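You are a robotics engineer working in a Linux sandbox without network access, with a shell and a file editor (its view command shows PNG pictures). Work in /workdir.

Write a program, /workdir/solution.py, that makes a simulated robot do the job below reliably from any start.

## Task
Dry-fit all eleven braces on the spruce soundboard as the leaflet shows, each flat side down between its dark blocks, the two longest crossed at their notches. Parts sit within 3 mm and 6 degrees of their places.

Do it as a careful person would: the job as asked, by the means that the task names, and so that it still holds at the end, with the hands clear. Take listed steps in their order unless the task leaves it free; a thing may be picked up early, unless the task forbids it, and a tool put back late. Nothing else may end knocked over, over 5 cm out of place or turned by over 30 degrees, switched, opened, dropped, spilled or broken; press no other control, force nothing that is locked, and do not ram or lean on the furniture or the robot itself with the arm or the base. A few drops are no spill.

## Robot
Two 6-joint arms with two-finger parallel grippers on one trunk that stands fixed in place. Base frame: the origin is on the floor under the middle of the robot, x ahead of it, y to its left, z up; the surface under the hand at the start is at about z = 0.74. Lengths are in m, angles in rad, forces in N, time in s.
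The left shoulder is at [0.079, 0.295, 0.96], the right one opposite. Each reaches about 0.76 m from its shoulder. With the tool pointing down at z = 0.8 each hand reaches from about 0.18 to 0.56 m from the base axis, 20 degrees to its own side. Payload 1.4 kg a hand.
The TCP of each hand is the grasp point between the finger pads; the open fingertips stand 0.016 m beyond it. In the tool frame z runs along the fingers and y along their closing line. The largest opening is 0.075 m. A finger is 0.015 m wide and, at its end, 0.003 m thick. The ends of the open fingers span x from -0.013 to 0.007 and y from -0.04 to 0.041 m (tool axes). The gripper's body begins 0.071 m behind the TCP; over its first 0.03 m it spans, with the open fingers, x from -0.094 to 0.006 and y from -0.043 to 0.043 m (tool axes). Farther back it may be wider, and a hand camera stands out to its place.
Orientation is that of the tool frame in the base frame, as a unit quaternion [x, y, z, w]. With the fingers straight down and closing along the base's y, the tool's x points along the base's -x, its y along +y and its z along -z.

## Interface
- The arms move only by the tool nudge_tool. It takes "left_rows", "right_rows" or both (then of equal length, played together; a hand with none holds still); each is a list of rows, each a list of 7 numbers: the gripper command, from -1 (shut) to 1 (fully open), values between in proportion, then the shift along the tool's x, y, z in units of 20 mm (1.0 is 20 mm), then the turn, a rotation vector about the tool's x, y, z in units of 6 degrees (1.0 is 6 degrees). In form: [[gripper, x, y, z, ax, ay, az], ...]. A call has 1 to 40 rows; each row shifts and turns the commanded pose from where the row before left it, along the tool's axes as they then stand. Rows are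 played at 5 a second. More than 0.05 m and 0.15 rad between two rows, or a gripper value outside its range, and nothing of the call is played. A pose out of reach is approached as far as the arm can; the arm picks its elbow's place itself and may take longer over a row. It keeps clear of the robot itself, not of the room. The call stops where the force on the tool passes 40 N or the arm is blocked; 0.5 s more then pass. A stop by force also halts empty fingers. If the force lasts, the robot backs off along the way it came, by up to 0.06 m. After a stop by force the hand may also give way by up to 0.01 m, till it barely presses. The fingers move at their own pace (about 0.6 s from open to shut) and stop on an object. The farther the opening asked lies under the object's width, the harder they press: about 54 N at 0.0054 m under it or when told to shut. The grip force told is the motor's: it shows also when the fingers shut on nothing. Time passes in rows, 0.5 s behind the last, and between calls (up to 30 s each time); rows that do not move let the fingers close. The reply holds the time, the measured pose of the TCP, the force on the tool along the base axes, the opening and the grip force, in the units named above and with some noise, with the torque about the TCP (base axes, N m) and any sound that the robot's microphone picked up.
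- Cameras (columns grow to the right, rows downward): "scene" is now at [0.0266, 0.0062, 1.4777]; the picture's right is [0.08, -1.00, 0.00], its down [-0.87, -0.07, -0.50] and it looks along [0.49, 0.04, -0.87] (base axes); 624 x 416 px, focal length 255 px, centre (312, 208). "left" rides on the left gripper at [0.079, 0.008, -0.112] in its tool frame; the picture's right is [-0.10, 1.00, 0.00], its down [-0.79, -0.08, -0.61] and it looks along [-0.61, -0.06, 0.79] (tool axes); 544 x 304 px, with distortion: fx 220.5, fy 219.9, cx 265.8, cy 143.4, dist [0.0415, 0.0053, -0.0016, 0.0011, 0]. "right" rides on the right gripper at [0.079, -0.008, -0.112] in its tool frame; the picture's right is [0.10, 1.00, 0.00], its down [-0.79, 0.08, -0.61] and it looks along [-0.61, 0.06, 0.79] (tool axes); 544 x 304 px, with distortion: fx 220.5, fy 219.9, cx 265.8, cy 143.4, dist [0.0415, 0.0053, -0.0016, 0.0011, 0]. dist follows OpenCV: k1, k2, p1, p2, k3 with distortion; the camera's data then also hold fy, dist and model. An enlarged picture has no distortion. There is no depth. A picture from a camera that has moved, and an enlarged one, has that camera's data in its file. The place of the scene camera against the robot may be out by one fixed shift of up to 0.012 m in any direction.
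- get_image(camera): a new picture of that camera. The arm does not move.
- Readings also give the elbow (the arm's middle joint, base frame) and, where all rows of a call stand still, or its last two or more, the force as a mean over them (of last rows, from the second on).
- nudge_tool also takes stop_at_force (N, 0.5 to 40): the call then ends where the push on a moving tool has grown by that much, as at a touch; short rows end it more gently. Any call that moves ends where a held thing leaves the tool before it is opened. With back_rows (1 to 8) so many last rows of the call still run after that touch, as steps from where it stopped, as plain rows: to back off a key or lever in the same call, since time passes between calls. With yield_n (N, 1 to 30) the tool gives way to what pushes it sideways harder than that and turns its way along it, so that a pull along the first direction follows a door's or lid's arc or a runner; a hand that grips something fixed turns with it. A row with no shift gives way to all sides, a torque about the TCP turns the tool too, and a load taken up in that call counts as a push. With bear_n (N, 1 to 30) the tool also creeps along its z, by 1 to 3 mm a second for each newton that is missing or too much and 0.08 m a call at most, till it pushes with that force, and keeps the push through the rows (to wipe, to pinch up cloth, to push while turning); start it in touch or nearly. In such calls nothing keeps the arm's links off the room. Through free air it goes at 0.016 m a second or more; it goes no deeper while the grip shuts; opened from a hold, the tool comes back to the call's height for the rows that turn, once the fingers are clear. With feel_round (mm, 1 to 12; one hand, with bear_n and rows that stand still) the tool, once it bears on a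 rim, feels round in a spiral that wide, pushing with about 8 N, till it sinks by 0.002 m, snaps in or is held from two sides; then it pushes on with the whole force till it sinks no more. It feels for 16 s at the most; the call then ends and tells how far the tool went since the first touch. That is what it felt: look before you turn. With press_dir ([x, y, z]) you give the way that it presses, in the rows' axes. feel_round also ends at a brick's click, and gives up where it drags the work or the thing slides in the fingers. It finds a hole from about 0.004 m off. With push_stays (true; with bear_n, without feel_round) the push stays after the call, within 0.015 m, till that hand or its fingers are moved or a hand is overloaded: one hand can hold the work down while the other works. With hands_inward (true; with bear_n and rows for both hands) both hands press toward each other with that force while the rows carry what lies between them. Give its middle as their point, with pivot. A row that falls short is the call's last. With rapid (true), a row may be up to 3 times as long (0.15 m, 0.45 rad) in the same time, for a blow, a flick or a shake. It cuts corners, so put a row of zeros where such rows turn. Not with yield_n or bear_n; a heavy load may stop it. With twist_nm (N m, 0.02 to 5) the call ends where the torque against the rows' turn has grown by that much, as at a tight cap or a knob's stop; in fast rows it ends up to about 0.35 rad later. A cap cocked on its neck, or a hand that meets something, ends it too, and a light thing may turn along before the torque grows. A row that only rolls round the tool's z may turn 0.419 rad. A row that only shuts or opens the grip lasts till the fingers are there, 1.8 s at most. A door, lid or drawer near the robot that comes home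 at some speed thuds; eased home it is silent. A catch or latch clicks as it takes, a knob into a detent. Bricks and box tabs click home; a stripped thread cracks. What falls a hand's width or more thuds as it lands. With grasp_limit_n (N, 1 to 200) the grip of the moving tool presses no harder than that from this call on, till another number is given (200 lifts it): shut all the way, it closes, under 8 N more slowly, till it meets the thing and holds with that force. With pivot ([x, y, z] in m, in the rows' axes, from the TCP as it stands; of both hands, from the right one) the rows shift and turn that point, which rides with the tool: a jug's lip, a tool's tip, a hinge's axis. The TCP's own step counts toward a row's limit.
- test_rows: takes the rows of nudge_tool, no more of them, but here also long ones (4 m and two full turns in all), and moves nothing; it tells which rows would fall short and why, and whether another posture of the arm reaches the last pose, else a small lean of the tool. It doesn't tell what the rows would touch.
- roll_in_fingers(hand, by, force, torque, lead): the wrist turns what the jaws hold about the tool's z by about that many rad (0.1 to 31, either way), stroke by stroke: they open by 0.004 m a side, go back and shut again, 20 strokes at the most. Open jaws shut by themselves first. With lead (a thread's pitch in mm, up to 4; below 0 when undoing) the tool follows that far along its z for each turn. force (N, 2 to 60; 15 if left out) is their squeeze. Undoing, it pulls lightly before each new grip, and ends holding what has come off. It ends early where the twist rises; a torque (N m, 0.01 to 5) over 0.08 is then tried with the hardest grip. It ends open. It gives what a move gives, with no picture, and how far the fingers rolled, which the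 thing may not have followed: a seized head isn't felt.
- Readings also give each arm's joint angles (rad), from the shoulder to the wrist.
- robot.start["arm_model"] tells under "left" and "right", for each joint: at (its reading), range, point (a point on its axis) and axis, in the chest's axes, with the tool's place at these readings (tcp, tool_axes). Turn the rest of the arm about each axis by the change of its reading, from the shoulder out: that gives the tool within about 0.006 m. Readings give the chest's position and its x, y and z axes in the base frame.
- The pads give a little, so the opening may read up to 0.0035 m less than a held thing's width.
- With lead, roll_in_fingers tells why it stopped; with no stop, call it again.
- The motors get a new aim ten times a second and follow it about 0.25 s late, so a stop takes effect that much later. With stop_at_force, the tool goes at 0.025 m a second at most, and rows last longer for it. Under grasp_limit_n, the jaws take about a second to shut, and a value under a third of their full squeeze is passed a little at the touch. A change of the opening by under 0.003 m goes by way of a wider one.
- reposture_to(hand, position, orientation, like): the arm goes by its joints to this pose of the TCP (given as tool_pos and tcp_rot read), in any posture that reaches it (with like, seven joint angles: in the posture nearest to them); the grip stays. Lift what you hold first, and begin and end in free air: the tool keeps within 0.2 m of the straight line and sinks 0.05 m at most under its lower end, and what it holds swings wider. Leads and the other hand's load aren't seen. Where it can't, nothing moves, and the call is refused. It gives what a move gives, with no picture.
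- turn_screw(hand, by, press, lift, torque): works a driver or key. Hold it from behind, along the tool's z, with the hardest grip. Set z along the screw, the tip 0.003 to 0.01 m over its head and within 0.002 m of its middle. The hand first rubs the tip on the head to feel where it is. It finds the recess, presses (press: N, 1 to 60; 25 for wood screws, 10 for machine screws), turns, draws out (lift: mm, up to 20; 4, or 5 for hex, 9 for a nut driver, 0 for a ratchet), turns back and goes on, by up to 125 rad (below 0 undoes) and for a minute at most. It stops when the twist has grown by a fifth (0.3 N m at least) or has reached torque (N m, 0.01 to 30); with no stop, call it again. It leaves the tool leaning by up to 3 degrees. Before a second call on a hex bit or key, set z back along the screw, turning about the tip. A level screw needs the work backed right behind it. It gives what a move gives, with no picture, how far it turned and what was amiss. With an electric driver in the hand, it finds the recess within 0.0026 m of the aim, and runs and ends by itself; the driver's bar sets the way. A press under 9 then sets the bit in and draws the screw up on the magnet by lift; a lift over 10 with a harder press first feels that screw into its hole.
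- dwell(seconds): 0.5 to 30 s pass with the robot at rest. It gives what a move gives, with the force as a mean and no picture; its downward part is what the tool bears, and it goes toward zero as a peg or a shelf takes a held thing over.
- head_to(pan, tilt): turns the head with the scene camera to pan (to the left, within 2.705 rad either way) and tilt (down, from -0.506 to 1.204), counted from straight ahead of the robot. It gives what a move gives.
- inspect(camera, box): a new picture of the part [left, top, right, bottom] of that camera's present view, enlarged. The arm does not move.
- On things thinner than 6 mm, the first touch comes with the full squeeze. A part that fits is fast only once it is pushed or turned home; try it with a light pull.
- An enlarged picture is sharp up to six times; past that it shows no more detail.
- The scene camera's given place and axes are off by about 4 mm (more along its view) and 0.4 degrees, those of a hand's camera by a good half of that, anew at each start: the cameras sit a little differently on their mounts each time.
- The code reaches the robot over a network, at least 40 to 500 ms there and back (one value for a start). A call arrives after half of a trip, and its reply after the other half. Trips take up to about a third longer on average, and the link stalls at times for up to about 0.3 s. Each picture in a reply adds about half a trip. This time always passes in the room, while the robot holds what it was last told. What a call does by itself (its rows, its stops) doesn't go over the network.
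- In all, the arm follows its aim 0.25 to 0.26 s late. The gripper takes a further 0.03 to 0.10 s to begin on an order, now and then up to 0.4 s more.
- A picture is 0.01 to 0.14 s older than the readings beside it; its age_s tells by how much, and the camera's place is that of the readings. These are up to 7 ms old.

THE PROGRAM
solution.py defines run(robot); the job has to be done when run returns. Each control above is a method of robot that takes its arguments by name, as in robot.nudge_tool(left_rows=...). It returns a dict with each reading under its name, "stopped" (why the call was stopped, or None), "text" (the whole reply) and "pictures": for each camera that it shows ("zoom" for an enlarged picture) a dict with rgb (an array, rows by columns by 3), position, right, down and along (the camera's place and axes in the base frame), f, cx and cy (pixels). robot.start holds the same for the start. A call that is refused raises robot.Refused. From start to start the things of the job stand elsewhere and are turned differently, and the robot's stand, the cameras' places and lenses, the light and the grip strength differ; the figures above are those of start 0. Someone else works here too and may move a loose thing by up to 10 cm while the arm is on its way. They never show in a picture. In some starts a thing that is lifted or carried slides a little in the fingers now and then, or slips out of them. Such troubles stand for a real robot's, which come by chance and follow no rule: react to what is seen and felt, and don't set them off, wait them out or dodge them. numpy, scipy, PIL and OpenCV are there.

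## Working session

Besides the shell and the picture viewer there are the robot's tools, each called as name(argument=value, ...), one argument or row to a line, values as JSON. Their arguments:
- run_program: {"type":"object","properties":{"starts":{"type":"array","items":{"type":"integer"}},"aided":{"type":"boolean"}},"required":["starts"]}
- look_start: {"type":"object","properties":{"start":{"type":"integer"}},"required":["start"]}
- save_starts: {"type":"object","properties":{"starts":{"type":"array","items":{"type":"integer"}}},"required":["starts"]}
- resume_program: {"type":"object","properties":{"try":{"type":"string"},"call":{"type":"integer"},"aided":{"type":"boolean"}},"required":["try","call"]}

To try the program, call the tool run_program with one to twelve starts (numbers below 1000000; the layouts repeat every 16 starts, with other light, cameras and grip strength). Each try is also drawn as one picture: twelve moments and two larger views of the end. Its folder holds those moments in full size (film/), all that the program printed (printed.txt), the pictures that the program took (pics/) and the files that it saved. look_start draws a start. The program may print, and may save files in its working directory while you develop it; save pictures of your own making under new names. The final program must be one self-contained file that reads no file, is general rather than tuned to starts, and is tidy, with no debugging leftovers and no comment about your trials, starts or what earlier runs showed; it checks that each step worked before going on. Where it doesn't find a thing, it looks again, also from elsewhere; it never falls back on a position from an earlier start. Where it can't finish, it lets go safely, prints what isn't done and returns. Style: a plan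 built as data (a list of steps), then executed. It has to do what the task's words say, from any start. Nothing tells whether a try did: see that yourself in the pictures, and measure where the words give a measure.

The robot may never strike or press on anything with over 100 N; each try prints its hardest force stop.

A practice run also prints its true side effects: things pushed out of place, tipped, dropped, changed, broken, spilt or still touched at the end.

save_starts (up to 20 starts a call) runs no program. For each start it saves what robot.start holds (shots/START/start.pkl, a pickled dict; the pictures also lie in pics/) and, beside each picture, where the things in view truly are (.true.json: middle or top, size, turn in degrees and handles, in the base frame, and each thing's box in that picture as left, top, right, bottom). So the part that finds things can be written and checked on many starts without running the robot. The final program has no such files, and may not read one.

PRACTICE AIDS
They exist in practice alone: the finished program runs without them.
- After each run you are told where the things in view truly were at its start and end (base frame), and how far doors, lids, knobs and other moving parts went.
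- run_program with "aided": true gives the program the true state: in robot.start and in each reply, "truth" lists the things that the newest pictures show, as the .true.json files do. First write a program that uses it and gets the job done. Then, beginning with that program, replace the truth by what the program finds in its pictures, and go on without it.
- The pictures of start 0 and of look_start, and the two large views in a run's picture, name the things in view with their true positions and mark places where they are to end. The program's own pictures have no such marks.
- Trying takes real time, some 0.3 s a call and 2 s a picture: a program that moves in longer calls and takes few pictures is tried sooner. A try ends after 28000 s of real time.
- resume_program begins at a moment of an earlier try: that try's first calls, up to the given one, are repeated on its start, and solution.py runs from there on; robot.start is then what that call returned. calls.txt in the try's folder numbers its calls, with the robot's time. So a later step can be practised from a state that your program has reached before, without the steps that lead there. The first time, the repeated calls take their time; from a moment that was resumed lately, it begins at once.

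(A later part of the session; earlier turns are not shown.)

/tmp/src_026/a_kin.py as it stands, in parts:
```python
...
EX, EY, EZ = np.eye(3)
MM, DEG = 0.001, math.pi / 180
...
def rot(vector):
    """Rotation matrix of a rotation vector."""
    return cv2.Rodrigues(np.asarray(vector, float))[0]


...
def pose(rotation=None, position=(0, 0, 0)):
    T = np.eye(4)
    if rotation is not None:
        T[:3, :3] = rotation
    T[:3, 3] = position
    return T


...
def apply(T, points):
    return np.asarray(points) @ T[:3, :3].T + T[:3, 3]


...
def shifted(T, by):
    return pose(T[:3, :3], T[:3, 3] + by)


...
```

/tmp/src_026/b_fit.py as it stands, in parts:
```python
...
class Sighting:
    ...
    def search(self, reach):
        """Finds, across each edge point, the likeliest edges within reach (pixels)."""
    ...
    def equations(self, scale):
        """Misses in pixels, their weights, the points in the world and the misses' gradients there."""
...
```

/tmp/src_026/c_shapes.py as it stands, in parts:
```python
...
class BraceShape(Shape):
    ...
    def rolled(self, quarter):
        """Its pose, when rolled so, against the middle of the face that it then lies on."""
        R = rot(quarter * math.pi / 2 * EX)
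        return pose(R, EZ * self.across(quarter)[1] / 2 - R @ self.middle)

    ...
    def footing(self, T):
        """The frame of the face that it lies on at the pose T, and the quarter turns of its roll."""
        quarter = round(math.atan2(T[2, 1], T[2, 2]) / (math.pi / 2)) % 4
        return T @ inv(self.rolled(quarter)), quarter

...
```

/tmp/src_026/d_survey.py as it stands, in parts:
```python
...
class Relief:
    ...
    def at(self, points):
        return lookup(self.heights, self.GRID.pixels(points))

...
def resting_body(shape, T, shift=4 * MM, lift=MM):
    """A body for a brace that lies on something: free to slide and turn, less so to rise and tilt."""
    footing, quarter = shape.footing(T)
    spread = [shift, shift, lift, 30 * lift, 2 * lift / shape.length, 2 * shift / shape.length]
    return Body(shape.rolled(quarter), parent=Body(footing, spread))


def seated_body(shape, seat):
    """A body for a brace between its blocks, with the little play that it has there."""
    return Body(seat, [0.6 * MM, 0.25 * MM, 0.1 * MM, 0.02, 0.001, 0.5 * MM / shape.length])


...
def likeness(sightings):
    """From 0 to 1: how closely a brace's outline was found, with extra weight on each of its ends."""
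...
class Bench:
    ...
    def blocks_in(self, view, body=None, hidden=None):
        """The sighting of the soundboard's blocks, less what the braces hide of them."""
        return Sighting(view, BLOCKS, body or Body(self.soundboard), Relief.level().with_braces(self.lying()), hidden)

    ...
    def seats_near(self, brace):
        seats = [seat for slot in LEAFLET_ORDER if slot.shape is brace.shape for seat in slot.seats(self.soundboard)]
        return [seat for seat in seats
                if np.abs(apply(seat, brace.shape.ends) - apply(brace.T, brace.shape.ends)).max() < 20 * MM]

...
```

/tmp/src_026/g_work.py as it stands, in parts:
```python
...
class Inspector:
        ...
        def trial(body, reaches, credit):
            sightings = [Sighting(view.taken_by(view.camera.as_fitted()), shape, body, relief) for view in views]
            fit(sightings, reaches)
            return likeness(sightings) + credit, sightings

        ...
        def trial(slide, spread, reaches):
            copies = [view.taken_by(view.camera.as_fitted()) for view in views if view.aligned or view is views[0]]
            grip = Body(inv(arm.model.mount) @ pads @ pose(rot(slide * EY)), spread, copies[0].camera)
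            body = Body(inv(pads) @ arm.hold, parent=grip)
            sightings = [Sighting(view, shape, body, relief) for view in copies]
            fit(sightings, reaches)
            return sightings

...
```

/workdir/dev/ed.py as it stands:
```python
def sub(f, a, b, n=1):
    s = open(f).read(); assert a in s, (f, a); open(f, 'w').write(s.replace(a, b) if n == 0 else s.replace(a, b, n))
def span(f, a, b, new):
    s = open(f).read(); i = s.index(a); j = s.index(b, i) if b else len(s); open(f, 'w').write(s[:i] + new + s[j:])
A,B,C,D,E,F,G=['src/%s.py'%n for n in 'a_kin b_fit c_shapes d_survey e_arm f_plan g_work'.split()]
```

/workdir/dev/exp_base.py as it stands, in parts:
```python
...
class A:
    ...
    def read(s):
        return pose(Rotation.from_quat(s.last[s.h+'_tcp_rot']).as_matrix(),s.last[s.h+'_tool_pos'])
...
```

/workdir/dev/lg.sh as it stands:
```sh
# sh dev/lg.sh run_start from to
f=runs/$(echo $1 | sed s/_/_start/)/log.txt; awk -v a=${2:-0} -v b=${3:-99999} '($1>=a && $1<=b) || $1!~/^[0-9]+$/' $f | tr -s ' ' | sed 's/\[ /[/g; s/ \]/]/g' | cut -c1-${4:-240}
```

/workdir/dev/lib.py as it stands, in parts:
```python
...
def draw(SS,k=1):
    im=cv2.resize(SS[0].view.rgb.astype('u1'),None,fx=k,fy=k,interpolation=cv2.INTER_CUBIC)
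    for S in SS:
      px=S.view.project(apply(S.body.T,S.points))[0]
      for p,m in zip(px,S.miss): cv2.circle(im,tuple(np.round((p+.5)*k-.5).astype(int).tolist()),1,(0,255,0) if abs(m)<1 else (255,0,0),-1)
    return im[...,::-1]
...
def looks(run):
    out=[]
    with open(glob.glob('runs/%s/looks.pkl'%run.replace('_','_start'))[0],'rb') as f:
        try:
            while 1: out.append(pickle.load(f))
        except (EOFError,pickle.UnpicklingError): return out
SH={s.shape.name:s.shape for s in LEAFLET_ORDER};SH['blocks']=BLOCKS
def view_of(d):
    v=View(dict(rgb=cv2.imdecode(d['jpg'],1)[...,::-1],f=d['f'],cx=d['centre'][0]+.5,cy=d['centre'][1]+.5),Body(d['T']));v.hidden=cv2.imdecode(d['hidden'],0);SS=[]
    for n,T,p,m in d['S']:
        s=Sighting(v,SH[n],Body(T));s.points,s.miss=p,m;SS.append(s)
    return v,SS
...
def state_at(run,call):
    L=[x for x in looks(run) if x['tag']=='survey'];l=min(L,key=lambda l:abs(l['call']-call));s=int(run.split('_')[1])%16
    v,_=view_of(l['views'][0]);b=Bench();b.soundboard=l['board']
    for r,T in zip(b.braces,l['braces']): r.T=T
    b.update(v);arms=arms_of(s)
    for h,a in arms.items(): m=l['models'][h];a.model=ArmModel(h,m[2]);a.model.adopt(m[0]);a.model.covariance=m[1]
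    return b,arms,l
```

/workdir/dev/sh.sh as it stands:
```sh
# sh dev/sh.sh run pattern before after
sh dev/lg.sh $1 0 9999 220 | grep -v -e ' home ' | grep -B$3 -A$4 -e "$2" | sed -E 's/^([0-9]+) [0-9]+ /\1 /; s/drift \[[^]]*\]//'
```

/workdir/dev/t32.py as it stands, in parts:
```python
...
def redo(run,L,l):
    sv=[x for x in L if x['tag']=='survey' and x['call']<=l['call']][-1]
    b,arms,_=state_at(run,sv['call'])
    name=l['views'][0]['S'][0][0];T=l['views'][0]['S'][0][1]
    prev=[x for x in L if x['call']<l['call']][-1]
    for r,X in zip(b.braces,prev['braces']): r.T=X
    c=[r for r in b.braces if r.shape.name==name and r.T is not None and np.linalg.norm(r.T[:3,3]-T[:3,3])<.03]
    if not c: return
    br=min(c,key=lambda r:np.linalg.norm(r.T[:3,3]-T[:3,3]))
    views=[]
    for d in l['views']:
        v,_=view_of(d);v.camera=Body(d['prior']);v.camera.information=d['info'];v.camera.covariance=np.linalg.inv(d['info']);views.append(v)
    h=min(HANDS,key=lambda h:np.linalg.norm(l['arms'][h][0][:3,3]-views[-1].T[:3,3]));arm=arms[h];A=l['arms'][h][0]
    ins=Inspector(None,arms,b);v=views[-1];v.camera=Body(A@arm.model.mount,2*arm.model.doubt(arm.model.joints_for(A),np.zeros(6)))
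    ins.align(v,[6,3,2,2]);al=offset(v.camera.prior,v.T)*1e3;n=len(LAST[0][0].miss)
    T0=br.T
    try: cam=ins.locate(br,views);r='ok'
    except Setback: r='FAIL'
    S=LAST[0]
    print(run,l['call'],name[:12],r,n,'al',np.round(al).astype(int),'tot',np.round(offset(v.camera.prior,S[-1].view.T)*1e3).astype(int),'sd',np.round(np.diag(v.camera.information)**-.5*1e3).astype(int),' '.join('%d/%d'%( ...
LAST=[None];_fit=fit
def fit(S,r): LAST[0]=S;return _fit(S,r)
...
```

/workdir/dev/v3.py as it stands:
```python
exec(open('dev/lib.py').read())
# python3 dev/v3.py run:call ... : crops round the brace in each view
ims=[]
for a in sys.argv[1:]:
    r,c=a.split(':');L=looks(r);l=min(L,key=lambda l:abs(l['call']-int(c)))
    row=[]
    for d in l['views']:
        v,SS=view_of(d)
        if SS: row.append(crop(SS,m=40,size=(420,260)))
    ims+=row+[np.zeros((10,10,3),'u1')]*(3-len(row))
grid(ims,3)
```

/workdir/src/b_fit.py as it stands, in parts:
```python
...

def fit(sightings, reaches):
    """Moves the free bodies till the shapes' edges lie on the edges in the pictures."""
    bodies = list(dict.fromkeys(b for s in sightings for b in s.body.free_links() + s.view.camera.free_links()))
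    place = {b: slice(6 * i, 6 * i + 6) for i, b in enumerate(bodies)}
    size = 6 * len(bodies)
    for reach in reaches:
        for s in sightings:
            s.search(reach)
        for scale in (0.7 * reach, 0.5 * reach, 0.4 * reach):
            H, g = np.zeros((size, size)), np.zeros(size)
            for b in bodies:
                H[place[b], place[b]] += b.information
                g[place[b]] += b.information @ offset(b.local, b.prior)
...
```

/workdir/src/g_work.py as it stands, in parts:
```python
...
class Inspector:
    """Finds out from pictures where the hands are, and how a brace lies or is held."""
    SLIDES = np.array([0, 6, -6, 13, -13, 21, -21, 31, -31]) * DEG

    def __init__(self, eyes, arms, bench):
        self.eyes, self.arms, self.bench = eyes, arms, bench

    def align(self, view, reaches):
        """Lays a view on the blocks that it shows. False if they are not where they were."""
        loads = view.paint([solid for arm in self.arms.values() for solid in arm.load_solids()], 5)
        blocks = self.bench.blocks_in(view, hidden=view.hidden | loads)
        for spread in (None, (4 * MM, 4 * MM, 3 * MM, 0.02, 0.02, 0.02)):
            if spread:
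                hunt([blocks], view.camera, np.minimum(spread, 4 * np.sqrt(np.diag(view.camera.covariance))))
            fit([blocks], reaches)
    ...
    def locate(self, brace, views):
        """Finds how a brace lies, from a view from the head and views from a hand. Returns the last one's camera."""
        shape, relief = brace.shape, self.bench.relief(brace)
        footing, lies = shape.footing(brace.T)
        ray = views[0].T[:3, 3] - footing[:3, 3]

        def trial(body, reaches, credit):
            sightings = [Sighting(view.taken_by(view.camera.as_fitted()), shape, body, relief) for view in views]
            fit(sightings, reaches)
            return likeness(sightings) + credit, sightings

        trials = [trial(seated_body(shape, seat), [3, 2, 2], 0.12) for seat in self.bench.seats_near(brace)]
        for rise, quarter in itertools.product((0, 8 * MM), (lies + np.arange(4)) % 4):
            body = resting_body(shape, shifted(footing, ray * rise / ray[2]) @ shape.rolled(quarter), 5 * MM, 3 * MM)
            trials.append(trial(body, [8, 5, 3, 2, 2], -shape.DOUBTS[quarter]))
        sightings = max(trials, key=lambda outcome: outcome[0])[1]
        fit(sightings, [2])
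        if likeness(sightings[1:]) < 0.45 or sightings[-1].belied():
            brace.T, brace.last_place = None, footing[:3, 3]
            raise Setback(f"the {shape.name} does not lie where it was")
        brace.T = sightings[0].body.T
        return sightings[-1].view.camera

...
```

```bash
cd /workdir && sh dev/sh.sh 026_18 'holds up' 4 8; echo; sh dev/sh.sh 026_43 'new grip' 8 14; echo; sh dev/sh.sh 026_133 'neck graft' 0 3 | head -50; echo; sh dev/sh.sh 026_55 'does not lie' 8 8
```

```text
 270 497 examine 90%305,88%95,94%274 130/131 119/130 121/127 0.81 SEAT [-0.8 -0.2 -0.1 -0. 0.] roll 1 cam [-0.3 0.9 -0.3] 
 278 497 survey XXX........ board [0. 0. -0.1]
 278 497 == PICK thick shoulder bar L-67/14 q0 roll0 c3.5 [403.2 382.9 740.2]
 285 511 examine 0%0,92%156,87%283 164/173 180/210 214/214 0.87 moved [-0.6 -0.9 -0.4 1. 0.4] roll 0 cam [-0.5 1. -0.4] 
 295 532 SETBACK something holds up the left hand
 310 546 survey XXX........ board [-0. 0. 0.]
 310 546 == PICK thick shoulder bar L+6/14 q0 roll16 c1.3 [402.9 382.6 740.9]
 317 559 examine 0%0,84%402,85%470 169/184 186/212 141/156 0.83 moved [-0.7 -0. 0.4 0.4 -0.2] roll 0 cam [-0.3 0.8 -1.] 
 322 576 close: off [-0. -3.1 -1.2] gap 11.2 of 12.0 F 25.2
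 324 581 == INSERT
 330 588 inhand 94%348,92%234,94%413 74/76 42/53 179/187 0.76 slid [-0.1 -0.2 0.5 -3. -3.1] ends [0.9 1.8 1.6 60.3 61.2] 
 336 596 inhand 95%327,91%242,95%434 71/77 24/34 102/103 0.65 slid [-0. -0.1 0.6 -0.1 0.] ends [-0.3 0.5 1. 21.6 20.9] 
 337 601 creep [0 0 0] ends [-0.8 -1. -1.9 1.9 2.1]

 610 1370 creep [0 0 0] ends [-0.2 0.7 0.8 0.3 0.6]
 625 1390 survey XXXXXXX.... board [0. -0. 0.]
 625 1390 == PICK long finger brace R+0/27 q0 roll0 c0.2 [334.9 0.2 740.]
 632 1416 examine 94%221,75%6,73%101 76/76 63/72 73/76 0.86 moved [0.1 -0.2 -0.2 0.6 0.2] roll -1 cam [0.4 0.1 0.1] 
 636 1430 close: off [-0.6 0.5 -1.4] gap 5.6 of 6.0 F 28.5
 638 1436 == INSERT
 644 1446 inhand 99%199,96%249,74%393 21/29 34/47 53/60 0.63 slid [0.2 0.5 0.5 -0. 0.1] ends [-4.4 -4.4 -3.1 55.8 54.7] 
 650 1456 UNSURE 93%182,93%216,75%365 12/29 33/44 39/48 0.57 slid [-0. 0. -0. -0. 0.] ends [1.1 -0.8 -0.9 18.9 19.4] 
 650 1456 SETBACK the long finger brace needs a new grip
 650 1456 NOTDOWN
 655 1464 == PUT [335. 0. 740.]
 661 1475 inhand 71%128,78%35,80%415 25/29 0/0 20/21 0.51 slid [0.2 -0.2 -0.1 0.4 0.3] ends [3. -0.2 -1. 62.7 63.8] 
 663 1485 creep [0 0 3] ends [0.1 -0.3 -0.3 5.3 5.1]
 664 1488 creep [0 0 0] ends [1.4 -3.7 -3.5 0.5 1.1]
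 678 1507 survey XXXXXXX.... board [0. -0. -0.]
 678 1507 == PICK long finger brace R+0/27 q0 roll0 c0.3 [331.9 -1.3 740.2]
 685 1533 examine 93%202,75%6,71%107 76/76 63/72 65/76 0.83 moved [-0.1 -0. 0.2 0. 0.6] roll 1 cam [0.1 0.4 0.1] 
 690 1549 close: off [-0.8 -0.8 -0.9] gap 5.6 of 6.0 F 28.1
 692 1554 == INSERT
 698 1564 inhand 99%202,97%238,72%404 23/29 35/47 55/61 0.68 slid [-0.1 -0.6 -0.5 -0.1 -0.4] ends [3.6 4. 5.3 53.4 54.3] 
 704 1574 inhand 95%182,92%219,75%381 16/29 35/45 41/48 0.58 slid [0.1 0.1 0.1 0.6 -0.2] ends [0.2 -0.3 -0.4 22.6 21.7] 
 705 1580 creep [0 0 0] ends [-0.5 -0.5 -0.6 1.3 1.3]
 706 1583 creep [0 0 0] ends [-0.2 2. 2.3 -0.5 -0.6]

 262 590 == PICK flat neck graft R+0/14 q0 roll0 c0.3 [583.4 -330.1 740.1]
 269 615 examine 0%0,72%155,0%0 115/131 73/140 93/114 0.62 moved [-1.2 1. 0.1 8.8 8.8] roll -169 cam [-0.2 -0.8 -0.2] 
 269 615 SETBACK the flat neck graft lies otherwise than it seemed
 273 620 == PICK flat neck graft R-3/27 q2 roll0 c0.7 [582.2 -329.4 748.9]
 280 638 examine 0%0,0%0,0%0 97/117 60/113 111/121 0.64 moved [1.8 -1.8 0.1 7.6 7.5] roll -176 cam [-0.2 -0.5 -0.3] 
 280 638 SETBACK the flat neck graft lies otherwise than it seemed
 284 642 == PICK flat neck graft R+7/14 q0 roll0 c0.5 [584.3 -327.5 741.7]
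 291 657 examine 0%0,0%0,85%11 116/122 135/138 100/101 0.91 moved [-3. 1.6 0.7 7.3 2.4] roll 0 cam [0.2 -0.1 -0.4] 
 295 672 close: off [-0.5 0.2 0.2] gap 14.0 of 15.0 F 21.1
 297 677 == PUT [350. 90. 740.]
--
 322 726 == PICK flat neck graft L+3/-0 q0 roll0 c0.1 [349.9 91.5 740.]
 330 753 SETBACK the flat neck graft does not lie where it was
 330 753 examine 94%329,88%501,87%256 142/142 138/138 6/142 0.45 moved [-0.1 0.1 0.2 0.4 0.7] roll 1 cam [-0. -0.4 -0.4] 
 344 769 survey XX......... board [-0. 0. 0.]
 344 769 == PICK flat neck graft L+3/14 q0 roll0 c0.1 [334.8 187.3 740.1]
 352 795 examine 93%232,93%620,88%245 140/142 135/140 121/125 0.84 moved [-0.2 0.1 0.1 0.7 0.7] roll -2 cam [-0.8 -0.1 0.1] 
 356 809 close: off [0.7 -0.4 -0.6] gap 14.1 of 15.0 F 21.3
 358 814 == INSERT

 274 544 close: off [-0.3 -0.2 -0.3] gap 14.0 of 15.0 F 22.8
 276 549 == PUT [350. 60. 740.]
 282 559 inhand 98%301,93%123,86%506 43/66 38/45 76/77 0.71 slid [0.9 -0.4 0.1 4.6 4.] ends [-1.1 0. 0.9 73.7 72.2] 
 282 559 SLID [0.9 -0.2 4.3 0.4 0.3 0.2]
 284 569 creep [0 0 3] ends [-0.6 1.1 0.9 4.3 4.2]
 285 572 creep [0 0 0] ends [-2.3 1. 0.9 0.4 -0.8]
 299 588 survey XX......... board [-0. -0. -0.]
 299 588 == PICK flat neck graft L+3/-0 q0 roll0 c0.0 [347.9 57.9 740.]
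 307 609 SETBACK the flat neck graft does not lie where it was
 307 609 examine 92%339,96%700,95%233 142/142 138/138 1/142 0.46 moved [-0.1 0.6 0.7 1. 1.] roll -0 cam [-0.4 0.3 0.1] 
 321 624 survey XX......... board [0. 0. 0.]
 321 624 == PICK flat neck graft L+3/-0 q0 roll0 c0.2 [340. 155.5 740.1]
 329 646 examine 93%205,93%546,96%335 142/142 136/138 134/142 0.85 moved [-0.1 0.3 0.1 0.7 0.] roll 1 cam [-0.5 0.6 -0.4] 
 333 659 close: off [-0.3 0.5 -0.6] gap 14.0 of 15.0 F 22.2
 335 664 == INSERT
 341 673 inhand 97%326,94%254,91%472 64/64 72/74 111/121 0.79 slid [1.4 -0.1 -0.1 -0.5 -0.4] ends [1. 5.4 3.6 57.6 56.6] 
 347 680 inhand 94%240,91%249,91%473 49/65 58/67 70/73 0.75 slid [-0.1 0.7 0.4 0.1 -0.3] ends [1.9 1.5 0.8 16.5 17.3] 
```

```bash
cd /workdir && python3 dev/t32.py 026_133:269:280:291 024_85:274; grep -n DOUBTS src/*.py; python3 - <<'E'
exec(open('dev/lib.py').read())
for run,cs in (('026_133',(262,269,280,291)),):
    L=looks(run)
    for l in L:
        if l['call'] in cs:
            T=l['braces'][2];print(l['call'],l['tag'],T[:3,3]*1e3,Rotation.from_matrix(T[:3,:3]).as_euler('xyz',degrees=True))
E
python3 dev/v3.py 026_133:269 026_133:280 026_133:291
```

```text
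026_133 269 flat neck gr ok 0 al [ 0  0  0  0  0  0] tot [-1  0  0  1 -1 -1] sd [ 1  1  1  4  4  4] 116/130 75/140 92/114 0.69 q 2
026_133 280 flat neck gr ok 0 al [ 0  0  0  0  0  0] tot [-1  0  0  1 -1 -1] sd [ 1  1  1  4  4  4] 96/118 56/112 110/120 0.70 q 0
026_133 291 flat neck gr ok 11 al [ 0  0  0  0 -1  0] tot [ 0  0  0  0 -1  0] sd [ 1  1  1  4  4  4] 117/122 137/138 100/101 0.89 q 0
024_85 274 flat neck gr ok 0 al [ 0  0  0  0  0  0] tot [ 0  1  0 -2  1  0] sd [ 1  1  1  4  4  4] 81/112 103/120 53/101 0.68 q 1
src/c_shapes.py:17:    DOUBTS = {0: 0, 1: 0.02, 3: 0.02, 2: 0.04}  # For each quarter turn of roll: how much less likely than standing.
src/c_shapes.py:62:        return [(quarter, turn, doubt) for quarter, doubt in self.DOUBTS.items()
src/g_work.py:126:            trials.append(trial(body, [8, 5, 3, 2, 2], -shape.DOUBTS[quarter]))
262 survey [ 583.38 -330.1   740.07] [ 0.17 -0.39 -7.99]
269 examine [ 582.22 -329.41  748.89] [-169.17   -0.37   -8.37]
280 examine [ 584.35 -327.46  741.66] [15.02 -0.21 -9.24]
291 examine [ 581.33 -327.12  746.67] [15.06  2.08 -9.04]
```

View /workdir/dev/a.png

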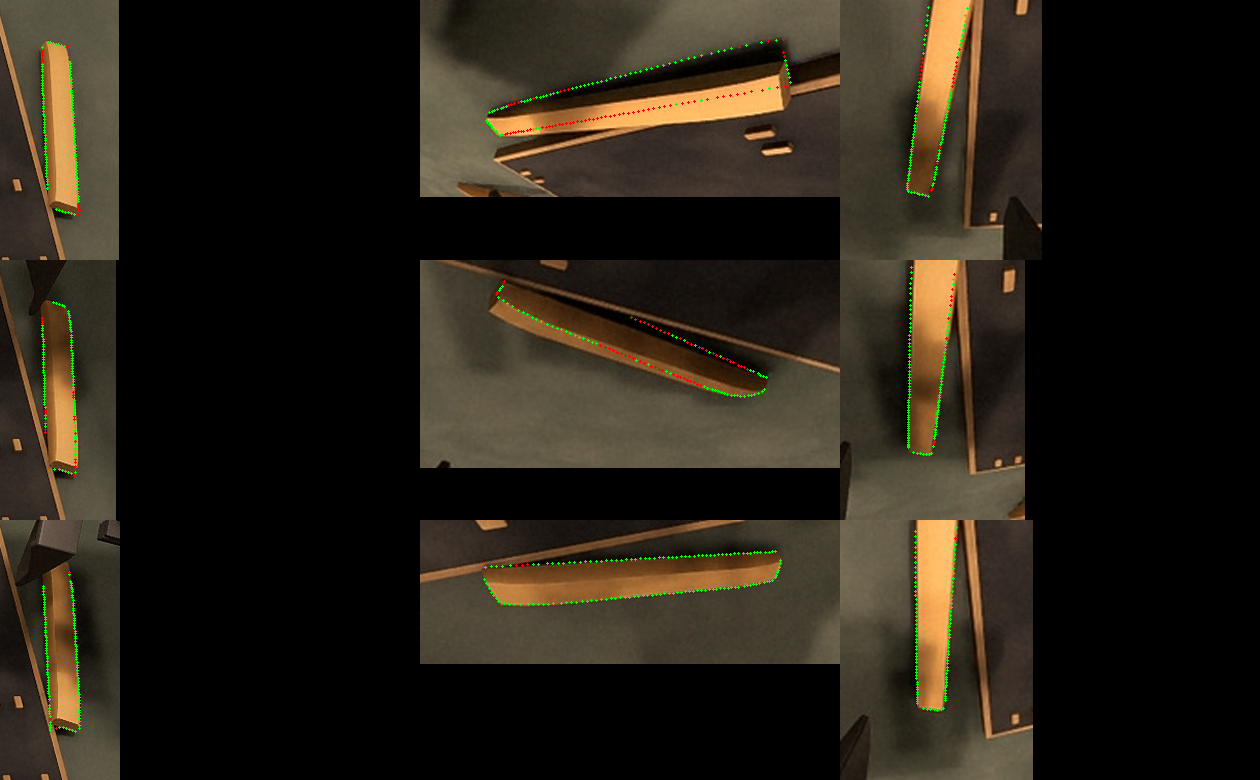

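```bash
cd /workdir && sed -n 10,130p src/c_shapes.py; export OMP_NUM_THREADS=1 OPENBLAS_NUM_THREADS=1; (python3 dev/t32.py 026_133 026_117 026_18 026_43 026_47 026_65 024_85 024_101 024_67 024_40 > /tmp/l0a.txt & python3 dev/t32.py 026_76 026_55 026_59 026_38 024_25 024_42 024_29 024_30 024_32 024_20 > /tmp/l0b.txt; wait); wc -l /tmp/l0?.txt
```

```text
    """How far a colour lies toward orange: more on the braces than on the spruce, least on mat and trays."""
    return np.log((colours[..., 0] + 6) / (colours[..., 2] + 6))


class BraceShape(Shape):
    """One kind of brace, given in mm. Its origin is the middle of its flat side; x points to the notch's end."""
    END, NOTCH_AT, NOTCH_WIDTH = 6.5, 118, 9.2
    DOUBTS = {0: 0, 1: 0.02, 3: 0.02, 2: 0.04}  # For each quarter turn of roll: how much less likely than standing.

    def __init__(self, name, length, width, height, taper, notch=None):
        self.name, self.notched = name, notch is not None
        self.length, self.width, self.height = length * MM, width * MM, height * MM
        stations = [(0, 0, self.END), (0.4 * taper, 0, self.END + 0.62 * (height - self.END)), (taper, 0, height)]
        if notch:
            near, far = self.NOTCH_AT - self.NOTCH_WIDTH / 2, self.NOTCH_AT + self.NOTCH_WIDTH / 2
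            stations += [(near, 0, height), (near + 0.01, *notch), (far - 0.01, *notch), (far, 0, height),
                         (148, 0, height), (189.5, 0, 11), (235, 0, 14.8), (length - 20, 0, 11), (length, 0, self.END)]
        else:
            stations += [(length - x, low, high) for x, low, high in stations[::-1]]
        sections, half = [], width / 2
        for x, low, high in stations[::-1]:
            cut = 0.01 if (low, high) == notch and high < height else min(0.27 * width, 2.1)
            outline = [(-half, low), (half, low), (half, high - 1.2 * cut), (half - cut, high), (cut - half, high),
                       (-half, high - 1.2 * cut)]
            sections.append([[length / 2 - x, y, z] for y, z in outline])
        self.sections = np.array(sections) * MM
        self.corners = self.sections.reshape(-1, 3)
        super().__init__([self.sections[i:i + 2].reshape(-1, 3) for i in range(len(sections) - 1)],
                         loft_edges(self.sections, 2 * MM))
        self.sawn = np.abs(self.edges[:, 2:, 0]).max(1) > 0.9  # The edges of the ends and of the notch's walls.
        self.weights[~self.sawn] = 0.15  # Points along one long edge share their errors.
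        self.middle = np.array([0, 0, self.height / 2])
        self.ends = np.array([[-self.length / 2, 0, 0], [self.length / 2, 0, 0]])
        self.notch = self.length / 2 - self.NOTCH_AT * MM if notch else np.inf
        self.marks = np.vstack([self.ends] + [self.notch * EX for _ in range(self.notched)])
        along = np.linspace(-1, 1, 40) * (self.length / 2 - MM)
        self.middles = np.column_stack([along, 0 * along, self.top(along) / 2])

    def top(self, x):
        return np.interp(x, self.sections[:, 3, 0], self.sections[:, 3, 2])

    def across(self, quarter):
        """How wide and how high it is when rolled by so many quarter turns."""
        return (self.height, self.width) if quarter % 2 else (self.width, self.height)

    def rolled(self, quarter):
        """Its pose, when rolled so, against the middle of the face that it then lies on."""
        R = rot(quarter * math.pi / 2 * EX)
        return pose(R, EZ * self.across(quarter)[1] / 2 - R @ self.middle)

    def ways_to_lie(self):
        """Quarter turns of roll, turn end for end, and how much less likely that is than standing."""
        return [(quarter, turn, doubt) for quarter, doubt in self.DOUBTS.items()
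                for turn in ((0, math.pi) if self.notched else (0,))]

    def footing(self, T):
        """The frame of the face that it lies on at the pose T, and the quarter turns of its roll."""
        quarter = round(math.atan2(T[2, 1], T[2, 2]) / (math.pi / 2)) % 4
        return T @ inv(self.rolled(quarter)), quarter

    @staticmethod
    def blobs(view):
        warm = warmth(view.rgb) * np.clip(view.rgb[..., 0] / 90, 0, 1)
        return blurred(warm, 2.5) - blurred(warm, 14)

    def shows(self, faces, facing):
        """Sawn faces lie in the shade, so only their upper edges show well."""
        return np.where(self.sawn, (facing > 0) & (faces[:, 0, 2] > 0.5), facing == 1)

    @staticmethod
    def edge_strength(colours, lit, crease):
        change = np.linalg.norm(colours[:, 4:-2] - colours[:, 2:-4], axis=-1)
        warm = warmth(colours)
        contrast = (colours[:, :-6, 0] + 6) / (colours[:, 6:, 0] + 6)
        warmer = (warm[:, :-6] > warm[:, 6:] + 0.05) & (contrast > 0.65 * lit) & ~crease
        brighter = contrast > np.where(crease, 1.12, 1.4)
        strength = np.where(warmer | brighter & lit, change / 12, brighter * 0.5 * change / (change + 30))
        return strength * (warm[:, :-6] > 0.4)


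LONG_CROSS = BraceShape("long cross brace", 308, 8, 16, 46, notch=(0, 8))
SHORT_CROSS = BraceShape("short cross brace", 290, 8, 16, 46, notch=(8.4, 16))
NECK_GRAFT = BraceShape("flat neck graft", 124, 15, 9, 20)
SHOULDER_BAR = BraceShape("thick shoulder bar", 196, 12, 17, 40)
LONG_TONE = BraceShape("long tone bar", 170, 7, 15, 51)
MEDIUM_TONE = BraceShape("medium tone bar", 144, 7, 14, 43.2)
SHORT_TONE = BraceShape("short tone bar", 106, 7, 13, 31.8)
LONG_FINGER = BraceShape("long finger brace", 62, 6, 12, 18.6)
SHORT_FINGER = BraceShape("short finger brace", 47, 6, 12, 14.1)


class Slot:
    """A brace's place on the soundboard, given in mm and degrees from the board's middle; y points to the neck."""

    def __init__(self, shape, x, y, angle):
        self.shape = shape
        self.local = pose(rot(angle * DEG * EZ), (x * MM, y * MM, 0))

    def seats(self, soundboard):
        """The poses in which a brace sits here: one without a notch fits either way round."""
        turns = (0,) if self.shape.notched else (0, math.pi)
        return [soundboard @ self.local @ pose(rot(turn * EZ)) for turn in turns]

    def blocks(self):
        """The sections of the dark blocks round the slot's ends. A finger brace's inner end has no end block."""
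        outline = np.array([(0, 0), (4.5, 0), (4.5, 4.8), (1.6, 4.8), (0, 2.9)]) * MM
        finger = self.shape in (LONG_FINGER, SHORT_FINGER)
        reach, half = self.shape.length / 2, self.shape.width / 2 + (0.8 if finger else 0.55) * MM
        placed = []
        for end in (-1, 1):
            inner, outer = (-12.6 * MM, -3.5 * MM) if finger and end < 0 else (-9.4 * MM, 5.2 * MM)
            if outer > 0:
                placed.append((-end * 90, (end * (reach + 0.8 * MM), 0, 0), 2 * half))
            for side in (-1, 1):
                placed.append((90 - side * 90, (end * (reach + (inner + outer) / 2), side * half, 0), outer - inner))
        return [apply(self.local @ pose(rot(angle * DEG * EZ), at), prism(outline, length))
                for angle, at, length in placed]


LEAFLET_ORDER = [
    Slot(LONG_CROSS, -25.47, -17.03, 45), Slot(SHORT_CROSS, 19.11, -10.70, 135),
  171 /tmp/l0a.txt
  143 /tmp/l0b.txt
  314 total
```

```bash
cd /workdir && python3 - <<'E'
exec(open('dev/ed.py').read())
sub(G,'''        trials = [trial(seated_body(shape, seat), [3, 2, 2], 0.12) for seat in self.bench.seats_near(brace)]
        for rise, quarter in itertools.product((0, 8 * MM), (lies + np.arange(4)) % 4):
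            body = resting_body(shape, shifted(footing, ray * rise / ray[2]) @ shape.rolled(quarter), 5 * MM, 3 * MM)
            trials.append(trial(body, [8, 5, 3, 2, 2], -shape.DOUBTS[quarter]))
        sightings = max(trials, key=lambda outcome: outcome[0])[1]
''','''        trials = [trial(seated_body(shape, seat), [3, 2, 2], 0.12) for seat in self.bench.seats_near(brace)]
        for postures in (self.LEVEL, self.LEANING):
            for (rise, roll, tilt), quarter in itertools.product(postures, (lies + np.arange(4)) % 4):
                T = shifted(footing, ray * rise / ray[2]) @ pose(rot(roll * EX + tilt / shape.length * EY))
                body = resting_body(shape, T @ shape.rolled(quarter), 5 * MM, 3 * MM)
                trials.append(trial(body, [8, 5, 3, 2, 2], -shape.DOUBTS[quarter]))
            score, sightings = max(trials, key=lambda outcome: outcome[0])
            if score > 0.78:
                break
''')
sub(G,'''    SLIDES = np.array([0, 6, -6, 13, -13, 21, -21, 31, -31]) * DEG
''','''    SLIDES = np.array([0, 6, -6, 13, -13, 21, -21, 31, -31]) * DEG
    # How a brace may lie otherwise than it seems from above: higher, rolled, and with one end above the other.
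    LEVEL = [(0, 0, 0), (8 * MM, 0, 0)]
    LEANING = list(itertools.product((-5 * MM, 5 * MM), (-15 * DEG, 15 * DEG), (-7 * MM, 7 * MM)))
''')
E
export OMP_NUM_THREADS=1 OPENBLAS_NUM_THREADS=1; time (python3 dev/t32.py 026_133 026_117 026_18 026_43 026_47 026_65 024_85 024_101 024_67 024_40 > /tmp/l1a.txt & python3 dev/t32.py 026_76 026_55 026_59 026_38 024_25 024_42 024_29 024_30 024_32 024_20 > /tmp/l1b.txt; wait); for k in a b; do diff /tmp/l0$k.txt /tmp/l1$k.txt | grep '^[<>]' | sed -e 's/al \[.*\]//' ; done; cat /tmp/l1?.txt | awk '$(NF-2)<0.7' | sed -e 's/al \[.*\]//' | head -40
```

```text
< 026_133 269 flat neck gr ok 0  116/130 75/140 92/114 0.69 q 2
< 026_133 280 flat neck gr ok 0  96/118 56/112 110/120 0.70 q 0
> 026_133 269 flat neck gr ok 0  137/138 128/134 113/115 0.87 q 0
> 026_133 280 flat neck gr ok 0  128/129 136/138 114/125 0.89 q 0
< 024_85 274 flat neck gr ok 0  81/112 103/120 53/101 0.68 q 1
> 024_85 274 flat neck gr ok 0  135/138 128/134 97/105 0.87 q 0
< 024_101 272 flat neck gr ok 0  131/142 101/138 101/108 0.71 q 0
> 024_101 272 flat neck gr ok 0  137/138 130/134 103/106 0.90 q 0
< 026_55 271 flat neck gr FAIL 290  132/138 137/137 20/122 0.73 q 0
> 026_55 271 flat neck gr ok 290  70/70 70/70 53/65 0.81 q 1
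026_133 330 flat neck gr FAIL 255  142/142 138/138 6/142 0.62 q 0
026_55 307 flat neck gr FAIL 233  142/142 138/138 7/142 0.64 q 0
real	8m11.775s
user	14m7.560s
sys	0m44.232s
```

```bash
cd /workdir && sed -i "s/'q',br.shape.footing(S\[0\].body.T)\[1\],flush=True)/'q',br.shape.footing(S[0].body.T)[1],'low%.1f'%(apply(S[0].body.T,br.shape.corners)[:,2].min()*1e3),flush=True)/" dev/t32.py && time python3 dev/t32.py 026_55:271 024_39:277:302:327 023_23:278 026_133:269:280 | sed -e 's/al \[.*\]//'; sh dev/lg.sh 026_55 262 276; python3 - <<'E'
exec(open('dev/lib.py').read())
lows=[]
for r in sorted(glob.glob('runs/02[346]_start*')):
    run=r.split('/')[1].replace('start','')
    for l in looks(run):
        if l['tag']=='examine':
            n,T,_,_=l['views'][0]['S'][0];lows.append((apply(T,SH[n].corners)[:,2].min()*1e3,run,l['call'],n))
lows.sort();print(len(lows));[print(x) for x in lows[:12]]
E
```

```text
026_55 271 flat neck gr ok 290  70/70 70/70 53/65 0.81 q 1 low733.1
024_39 277 flat neck gr ok 284  69/70 70/70 61/69 0.80 q 1 low732.0
024_39 302 flat neck gr ok 298  69/70 70/70 60/62 0.80 q 1 low732.7
024_39 327 flat neck gr ok 268  69/70 70/70 50/66 0.80 q 1 low733.2
023_23 278 flat neck gr ok 310  68/70 68/70 59/63 0.79 q 1 low732.8
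026_133 269 flat neck gr ok 0  137/138 128/134 113/115 0.87 q 0 low742.0
026_133 280 flat neck gr ok 0  128/129 136/138 114/125 0.89 q 0 low740.7
 271 532 examine 0%0,0%0,w,w,71%286 136/138 137/137 75/120 0.81 moved [-0.2 -4. -3. 0.5 1.6] roll -1 cam [-5.3 2.2 -0.1] 
 273 541 home 0 [0.3 0. 0.4] [0.3 0. 0.4]
 274 544 close: off [-0.3 -0.2 -0.3] gap 14.0 of 15.0 F 22.8
 276 549 == PUT [350. 60. 740.]
1021
(np.float64(736.7232199112298), '024_85', 274, 'flat neck graft')
(np.float64(736.9560199880732), '024_67', 453, 'thick shoulder bar')
(np.float64(737.985251590901), '024_67', 619, 'short tone bar')
(np.float64(738.4959622158296), '023_27', 265, 'flat neck graft')
(np.float64(738.6300240666261), '024_39', 327, 'flat neck graft')
(np.float64(738.6562014993627), '023_51', 638, 'short tone bar')
(np.float64(738.6923784208012), '026_117', 367, 'thick shoulder bar')
(np.float64(738.766351609707), '026_133', 269, 'flat neck graft')
(np.float64(738.9484436743368), '023_51', 302, 'short cross brace')
(np.float64(739.0596284714971), '023_35', 402, 'thick shoulder bar')
(np.float64(739.0975429002405), '023_23', 278, 'flat neck graft')
(np.float64(739.1393266306966), '024_85', 620, 'short tone bar')
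real	0m21.456s
user	0m20.598s
sys	0m1.118s
```

```bash
cd /workdir && python3 - <<'E'
exec(open('dev/ed.py').read())
sub(G,'''            fit(sightings, reaches)
            return likeness(sightings) + credit, sightings
''','''            fit(sightings, reaches)
            underside = apply(shape.footing(body.T)[0], np.linspace(*shape.ends, 9))
            sunk = np.median(self.bench.ground.at(underside) - underside[:, 2])
            return likeness(sightings) + credit - 60 * max(sunk - 2.5 * MM, 0), sightings
''')
E
python3 dev/t32.py 026_55:271 024_39:277:302:327 023_23:278 026_133:269:280 024_67:453:619 | sed -e 's/al \[.*\]//'; python3 - <<'E'
exec(open('dev/lib.py').read())
l=[x for x in looks('024_39') if x['call']==277][0]
b,arms,_=state_at('024_39',266)
v,S=view_of(l['views'][-1])
B=b.blocks_in(v);B.search(2);B.equations(1)
im=draw(S+[B],3)
cv2.imwrite('dev/a.png',im)
E
```

```text
026_55 271 flat neck gr ok 290  125/138 129/138 101/117 0.77 q 0 low736.7
024_39 277 flat neck gr FAIL 284  134/138 138/138 4/118 0.69 q 0 low740.9
024_39 302 flat neck gr FAIL 298  131/138 136/138 4/116 0.69 q 0 low741.1
024_39 327 flat neck gr FAIL 268  128/138 134/138 5/124 0.69 q 0 low741.4
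023_23 278 flat neck gr FAIL 310  135/138 137/138 10/117 0.70 q 0 low740.6
026_133 269 flat neck gr ok 0  137/138 128/134 113/115 0.87 q 0 low742.0
026_133 280 flat neck gr ok 0  128/129 136/138 114/125 0.89 q 0 low740.7
024_67 453 thick should ok 0  113/114 100/108 74/74 0.78 q 0 low736.9
024_67 619 short tone b ok 0  70/71 61/63 117/120 0.80 q 0 low738.0
```

View /workdir/dev/a.png

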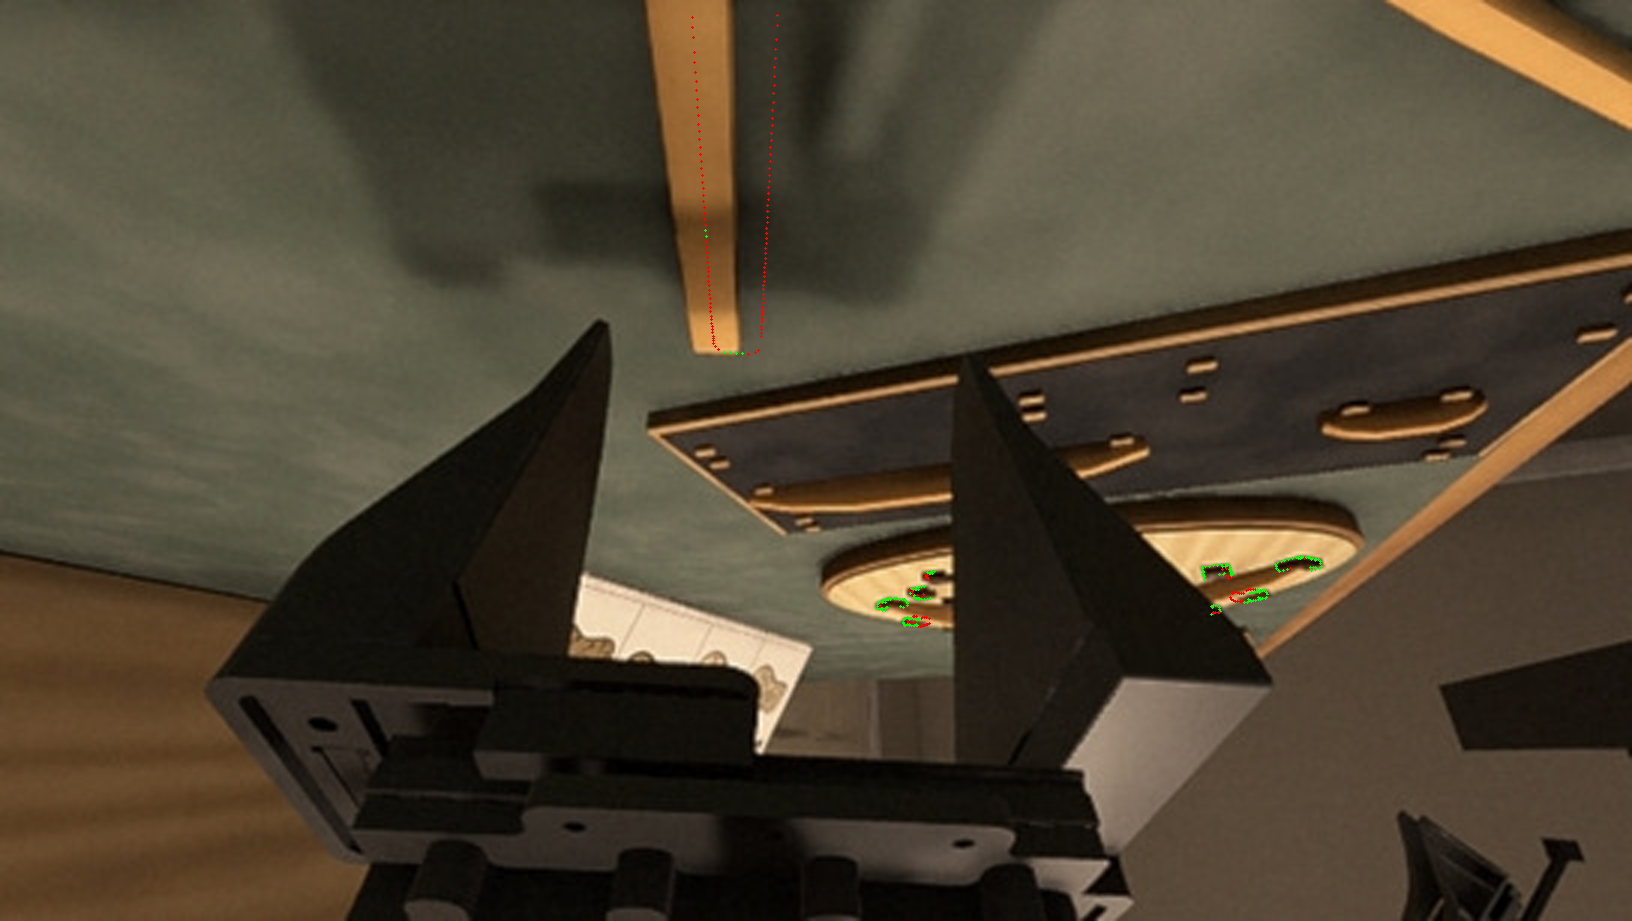

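```bash
cd /workdir && sed -n 266,279p runs/024_start39/calls.txt; cat > solution.py <<'E'
import numpy as np, cv2
def run(robot):
    def show(tag, r):
        p = robot.inspect(camera='right', box=[0, 0, 544, 304])['pictures']['zoom']
        im = np.asarray(p['rgb']).astype(float)
        row = im[20, 150:330]; w = (row[:, 0] - row[:, 2] > 70)
        r = robot.dwell(seconds=0.5)
        print(tag, r['time'], np.round(r['right_joint angles'], 3), r['right_ft_force'], r['right_ft_torque'], 'col %.1f' % (150 + np.flatnonzero(w).mean() if w.any() else -1))
    print(robot.start['right_joint angles'])
    for i in range(6): show('rest', None)
    for ax, name in ((4, 'rx'), (2, 'y')):
        for s in (1, -1):
            rows = np.zeros((12, 7)); rows[:, 0] = 1
            rows[0:3, ax] = s * 0.3; rows[3:9, ax] = -s * 0.15
            robot.nudge_tool(right_rows=rows.tolist())
            robot.dwell(seconds=1.5)
            show('%s%+d' % (name, s), None)
E
```

```text
266 525.7 s inspect
267 529.2 s inspect
268 537.0 s nudge_tool
269 537.0 s inspect
270 538.2 s dwell
271 544.1 s nudge_tool
272 544.2 s inspect
273 545.3 s dwell
274 545.4 s inspect
275 546.5 s dwell
276 546.6 s inspect
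277 547.8 s dwell
278 549.2 s nudge_tool
279 550.0 s reposture_to
```

resume_program(
  try="024_start39",
  call=271,
)

```text
start 39: the program ran to its end; ended at 577 s after 28 calls; force stops 0; side effects: none; picture: runs/027_start39/film.png
truly, at the start (base frame, m): long cross brace middle [0.5, 0.342, 0.758], turned 10.0 degrees; thick shoulder bar middle [0.543, 0.399, 0.758], turned 10.0 degrees; short finger brace middle [0.378, 0.37, 0.756], turned 10.0 degrees; short tone bar middle [0.647, 0.491, 0.746], turned -57.0 degrees; long finger brace middle [0.488, 0.415, 0.753], turned 22.0 degrees; long finger brace middle [0.373, 0.418, 0.756], turned 10.0 degrees; short cross brace middle [0.483, -0.225, 0.758], turned -3.0 degrees; long tone bar middle [0.542, -0.276, 0.757], turned -3.0 degrees; short finger brace middle [0.375, -0.268, 0.756], turned -3.0 degrees; medium tone bar middle [0.391, -0.419, 0.747], turned 137.0 degrees; flat neck graft middle [0.556, -0.444, 0.744], turned 63.0 degrees; grey brace board middle [0.492, 0.39, 0.747], turned -80.0 degrees; black brace board middle [0.48, -0.273, 0.747], turned -93.0 degrees
truly, at the end (base frame, m): long cross brace middle [0.48, 0.033, 0.768], turned -135.0 degrees; thick shoulder bar middle [0.543, 0.399, 0.758], turned 10.0 degrees; short finger brace middle [0.378, 0.37, 0.756], turned 10.0 degrees; short tone bar middle [0.647, 0.491, 0.746], turned -57.0 degrees; long finger brace middle [0.488, 0.415, 0.753], turned 22.0 degrees; long finger brace middle [0.373, 0.418, 0.756], turned 10.0 degrees; short cross brace middle [0.525, 0.039, 0.768], turned -45.0 degrees; long tone bar middle [0.542, -0.276, 0.757], turned -3.0 degrees; short finger brace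 middle [0.375, -0.268, 0.756], turned -3.0 degrees; medium tone bar middle [0.391, -0.419, 0.747], turned 137.0 degrees; flat neck graft middle [0.556, -0.444, 0.744], turned 63.0 degrees; black brace board middle [0.48, -0.273, 0.747], turned -93.0 degrees; blue patch lead middle [0.638, -0.699, 0.743]; grey brace board middle [0.492, 0.39, 0.747], turned -80.0 degrees
[-0.363, 1.349, 0.0, 0.365, 1.48, 1.084, -1.374]
rest 545.4 [-0.361  1.344  0.     0.356  1.477  1.084 -1.374] [4.1, -1.8, 0.6] [-0.02, 0.03, -0.01] col 304.0
rest 546.6 [-0.363  1.342  0.     0.368  1.475  1.084 -1.374] [3.5, -1.4, -0.9] [0.03, 0.09, 0.0] col 281.0
rest 547.8 [-0.363  1.342  0.     0.368  1.475  1.084 -1.374] [2.9, -0.8, -0.8] [0.03, 0.05, -0.03] col 230.5
rest 549.0 [-0.363  1.342  0.     0.368  1.475  1.084 -1.374] [3.0, -1.5, -0.7] [0.0, 0.09, -0.01] col 230.5
rest 550.2 [-0.363  1.342  0.     0.368  1.475  1.084 -1.374] [2.5, -1.8, 0.2] [0.0, 0.08, 0.01] col 230.5
rest 551.5 [-0.363  1.34   0.     0.368  1.475  1.084 -1.374] [2.4, -0.7, -0.3] [-0.01, 0.07, -0.01] col 230.5
rx+1 557.9 [-0.361  1.335  0.     0.4    1.457  1.089 -1.37 ] [4.4, -1.9, -0.7] [0.07, 0.07, -0.02] col 228.5
rx-1 564.3 [-0.36   1.056  0.     0.862  1.121  1.094 -1.34 ] [-6.2, 2.3, 0.6] [0.01, -0.07, 0.0] col 277.0
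y+1 570.6 [-0.356  1.065  0.     0.852  1.131  1.094 -1.333] [-2.9, 1.4, -0.6] [-0.02, 0.0, 0.01] col 272.5
y-1 576.9 [-0.356  1.096  0.     0.848  1.145  1.094 -1.335] [3.0, -1.4, -0.1] [0.04, 0.0, -0.05] col 256.0
```

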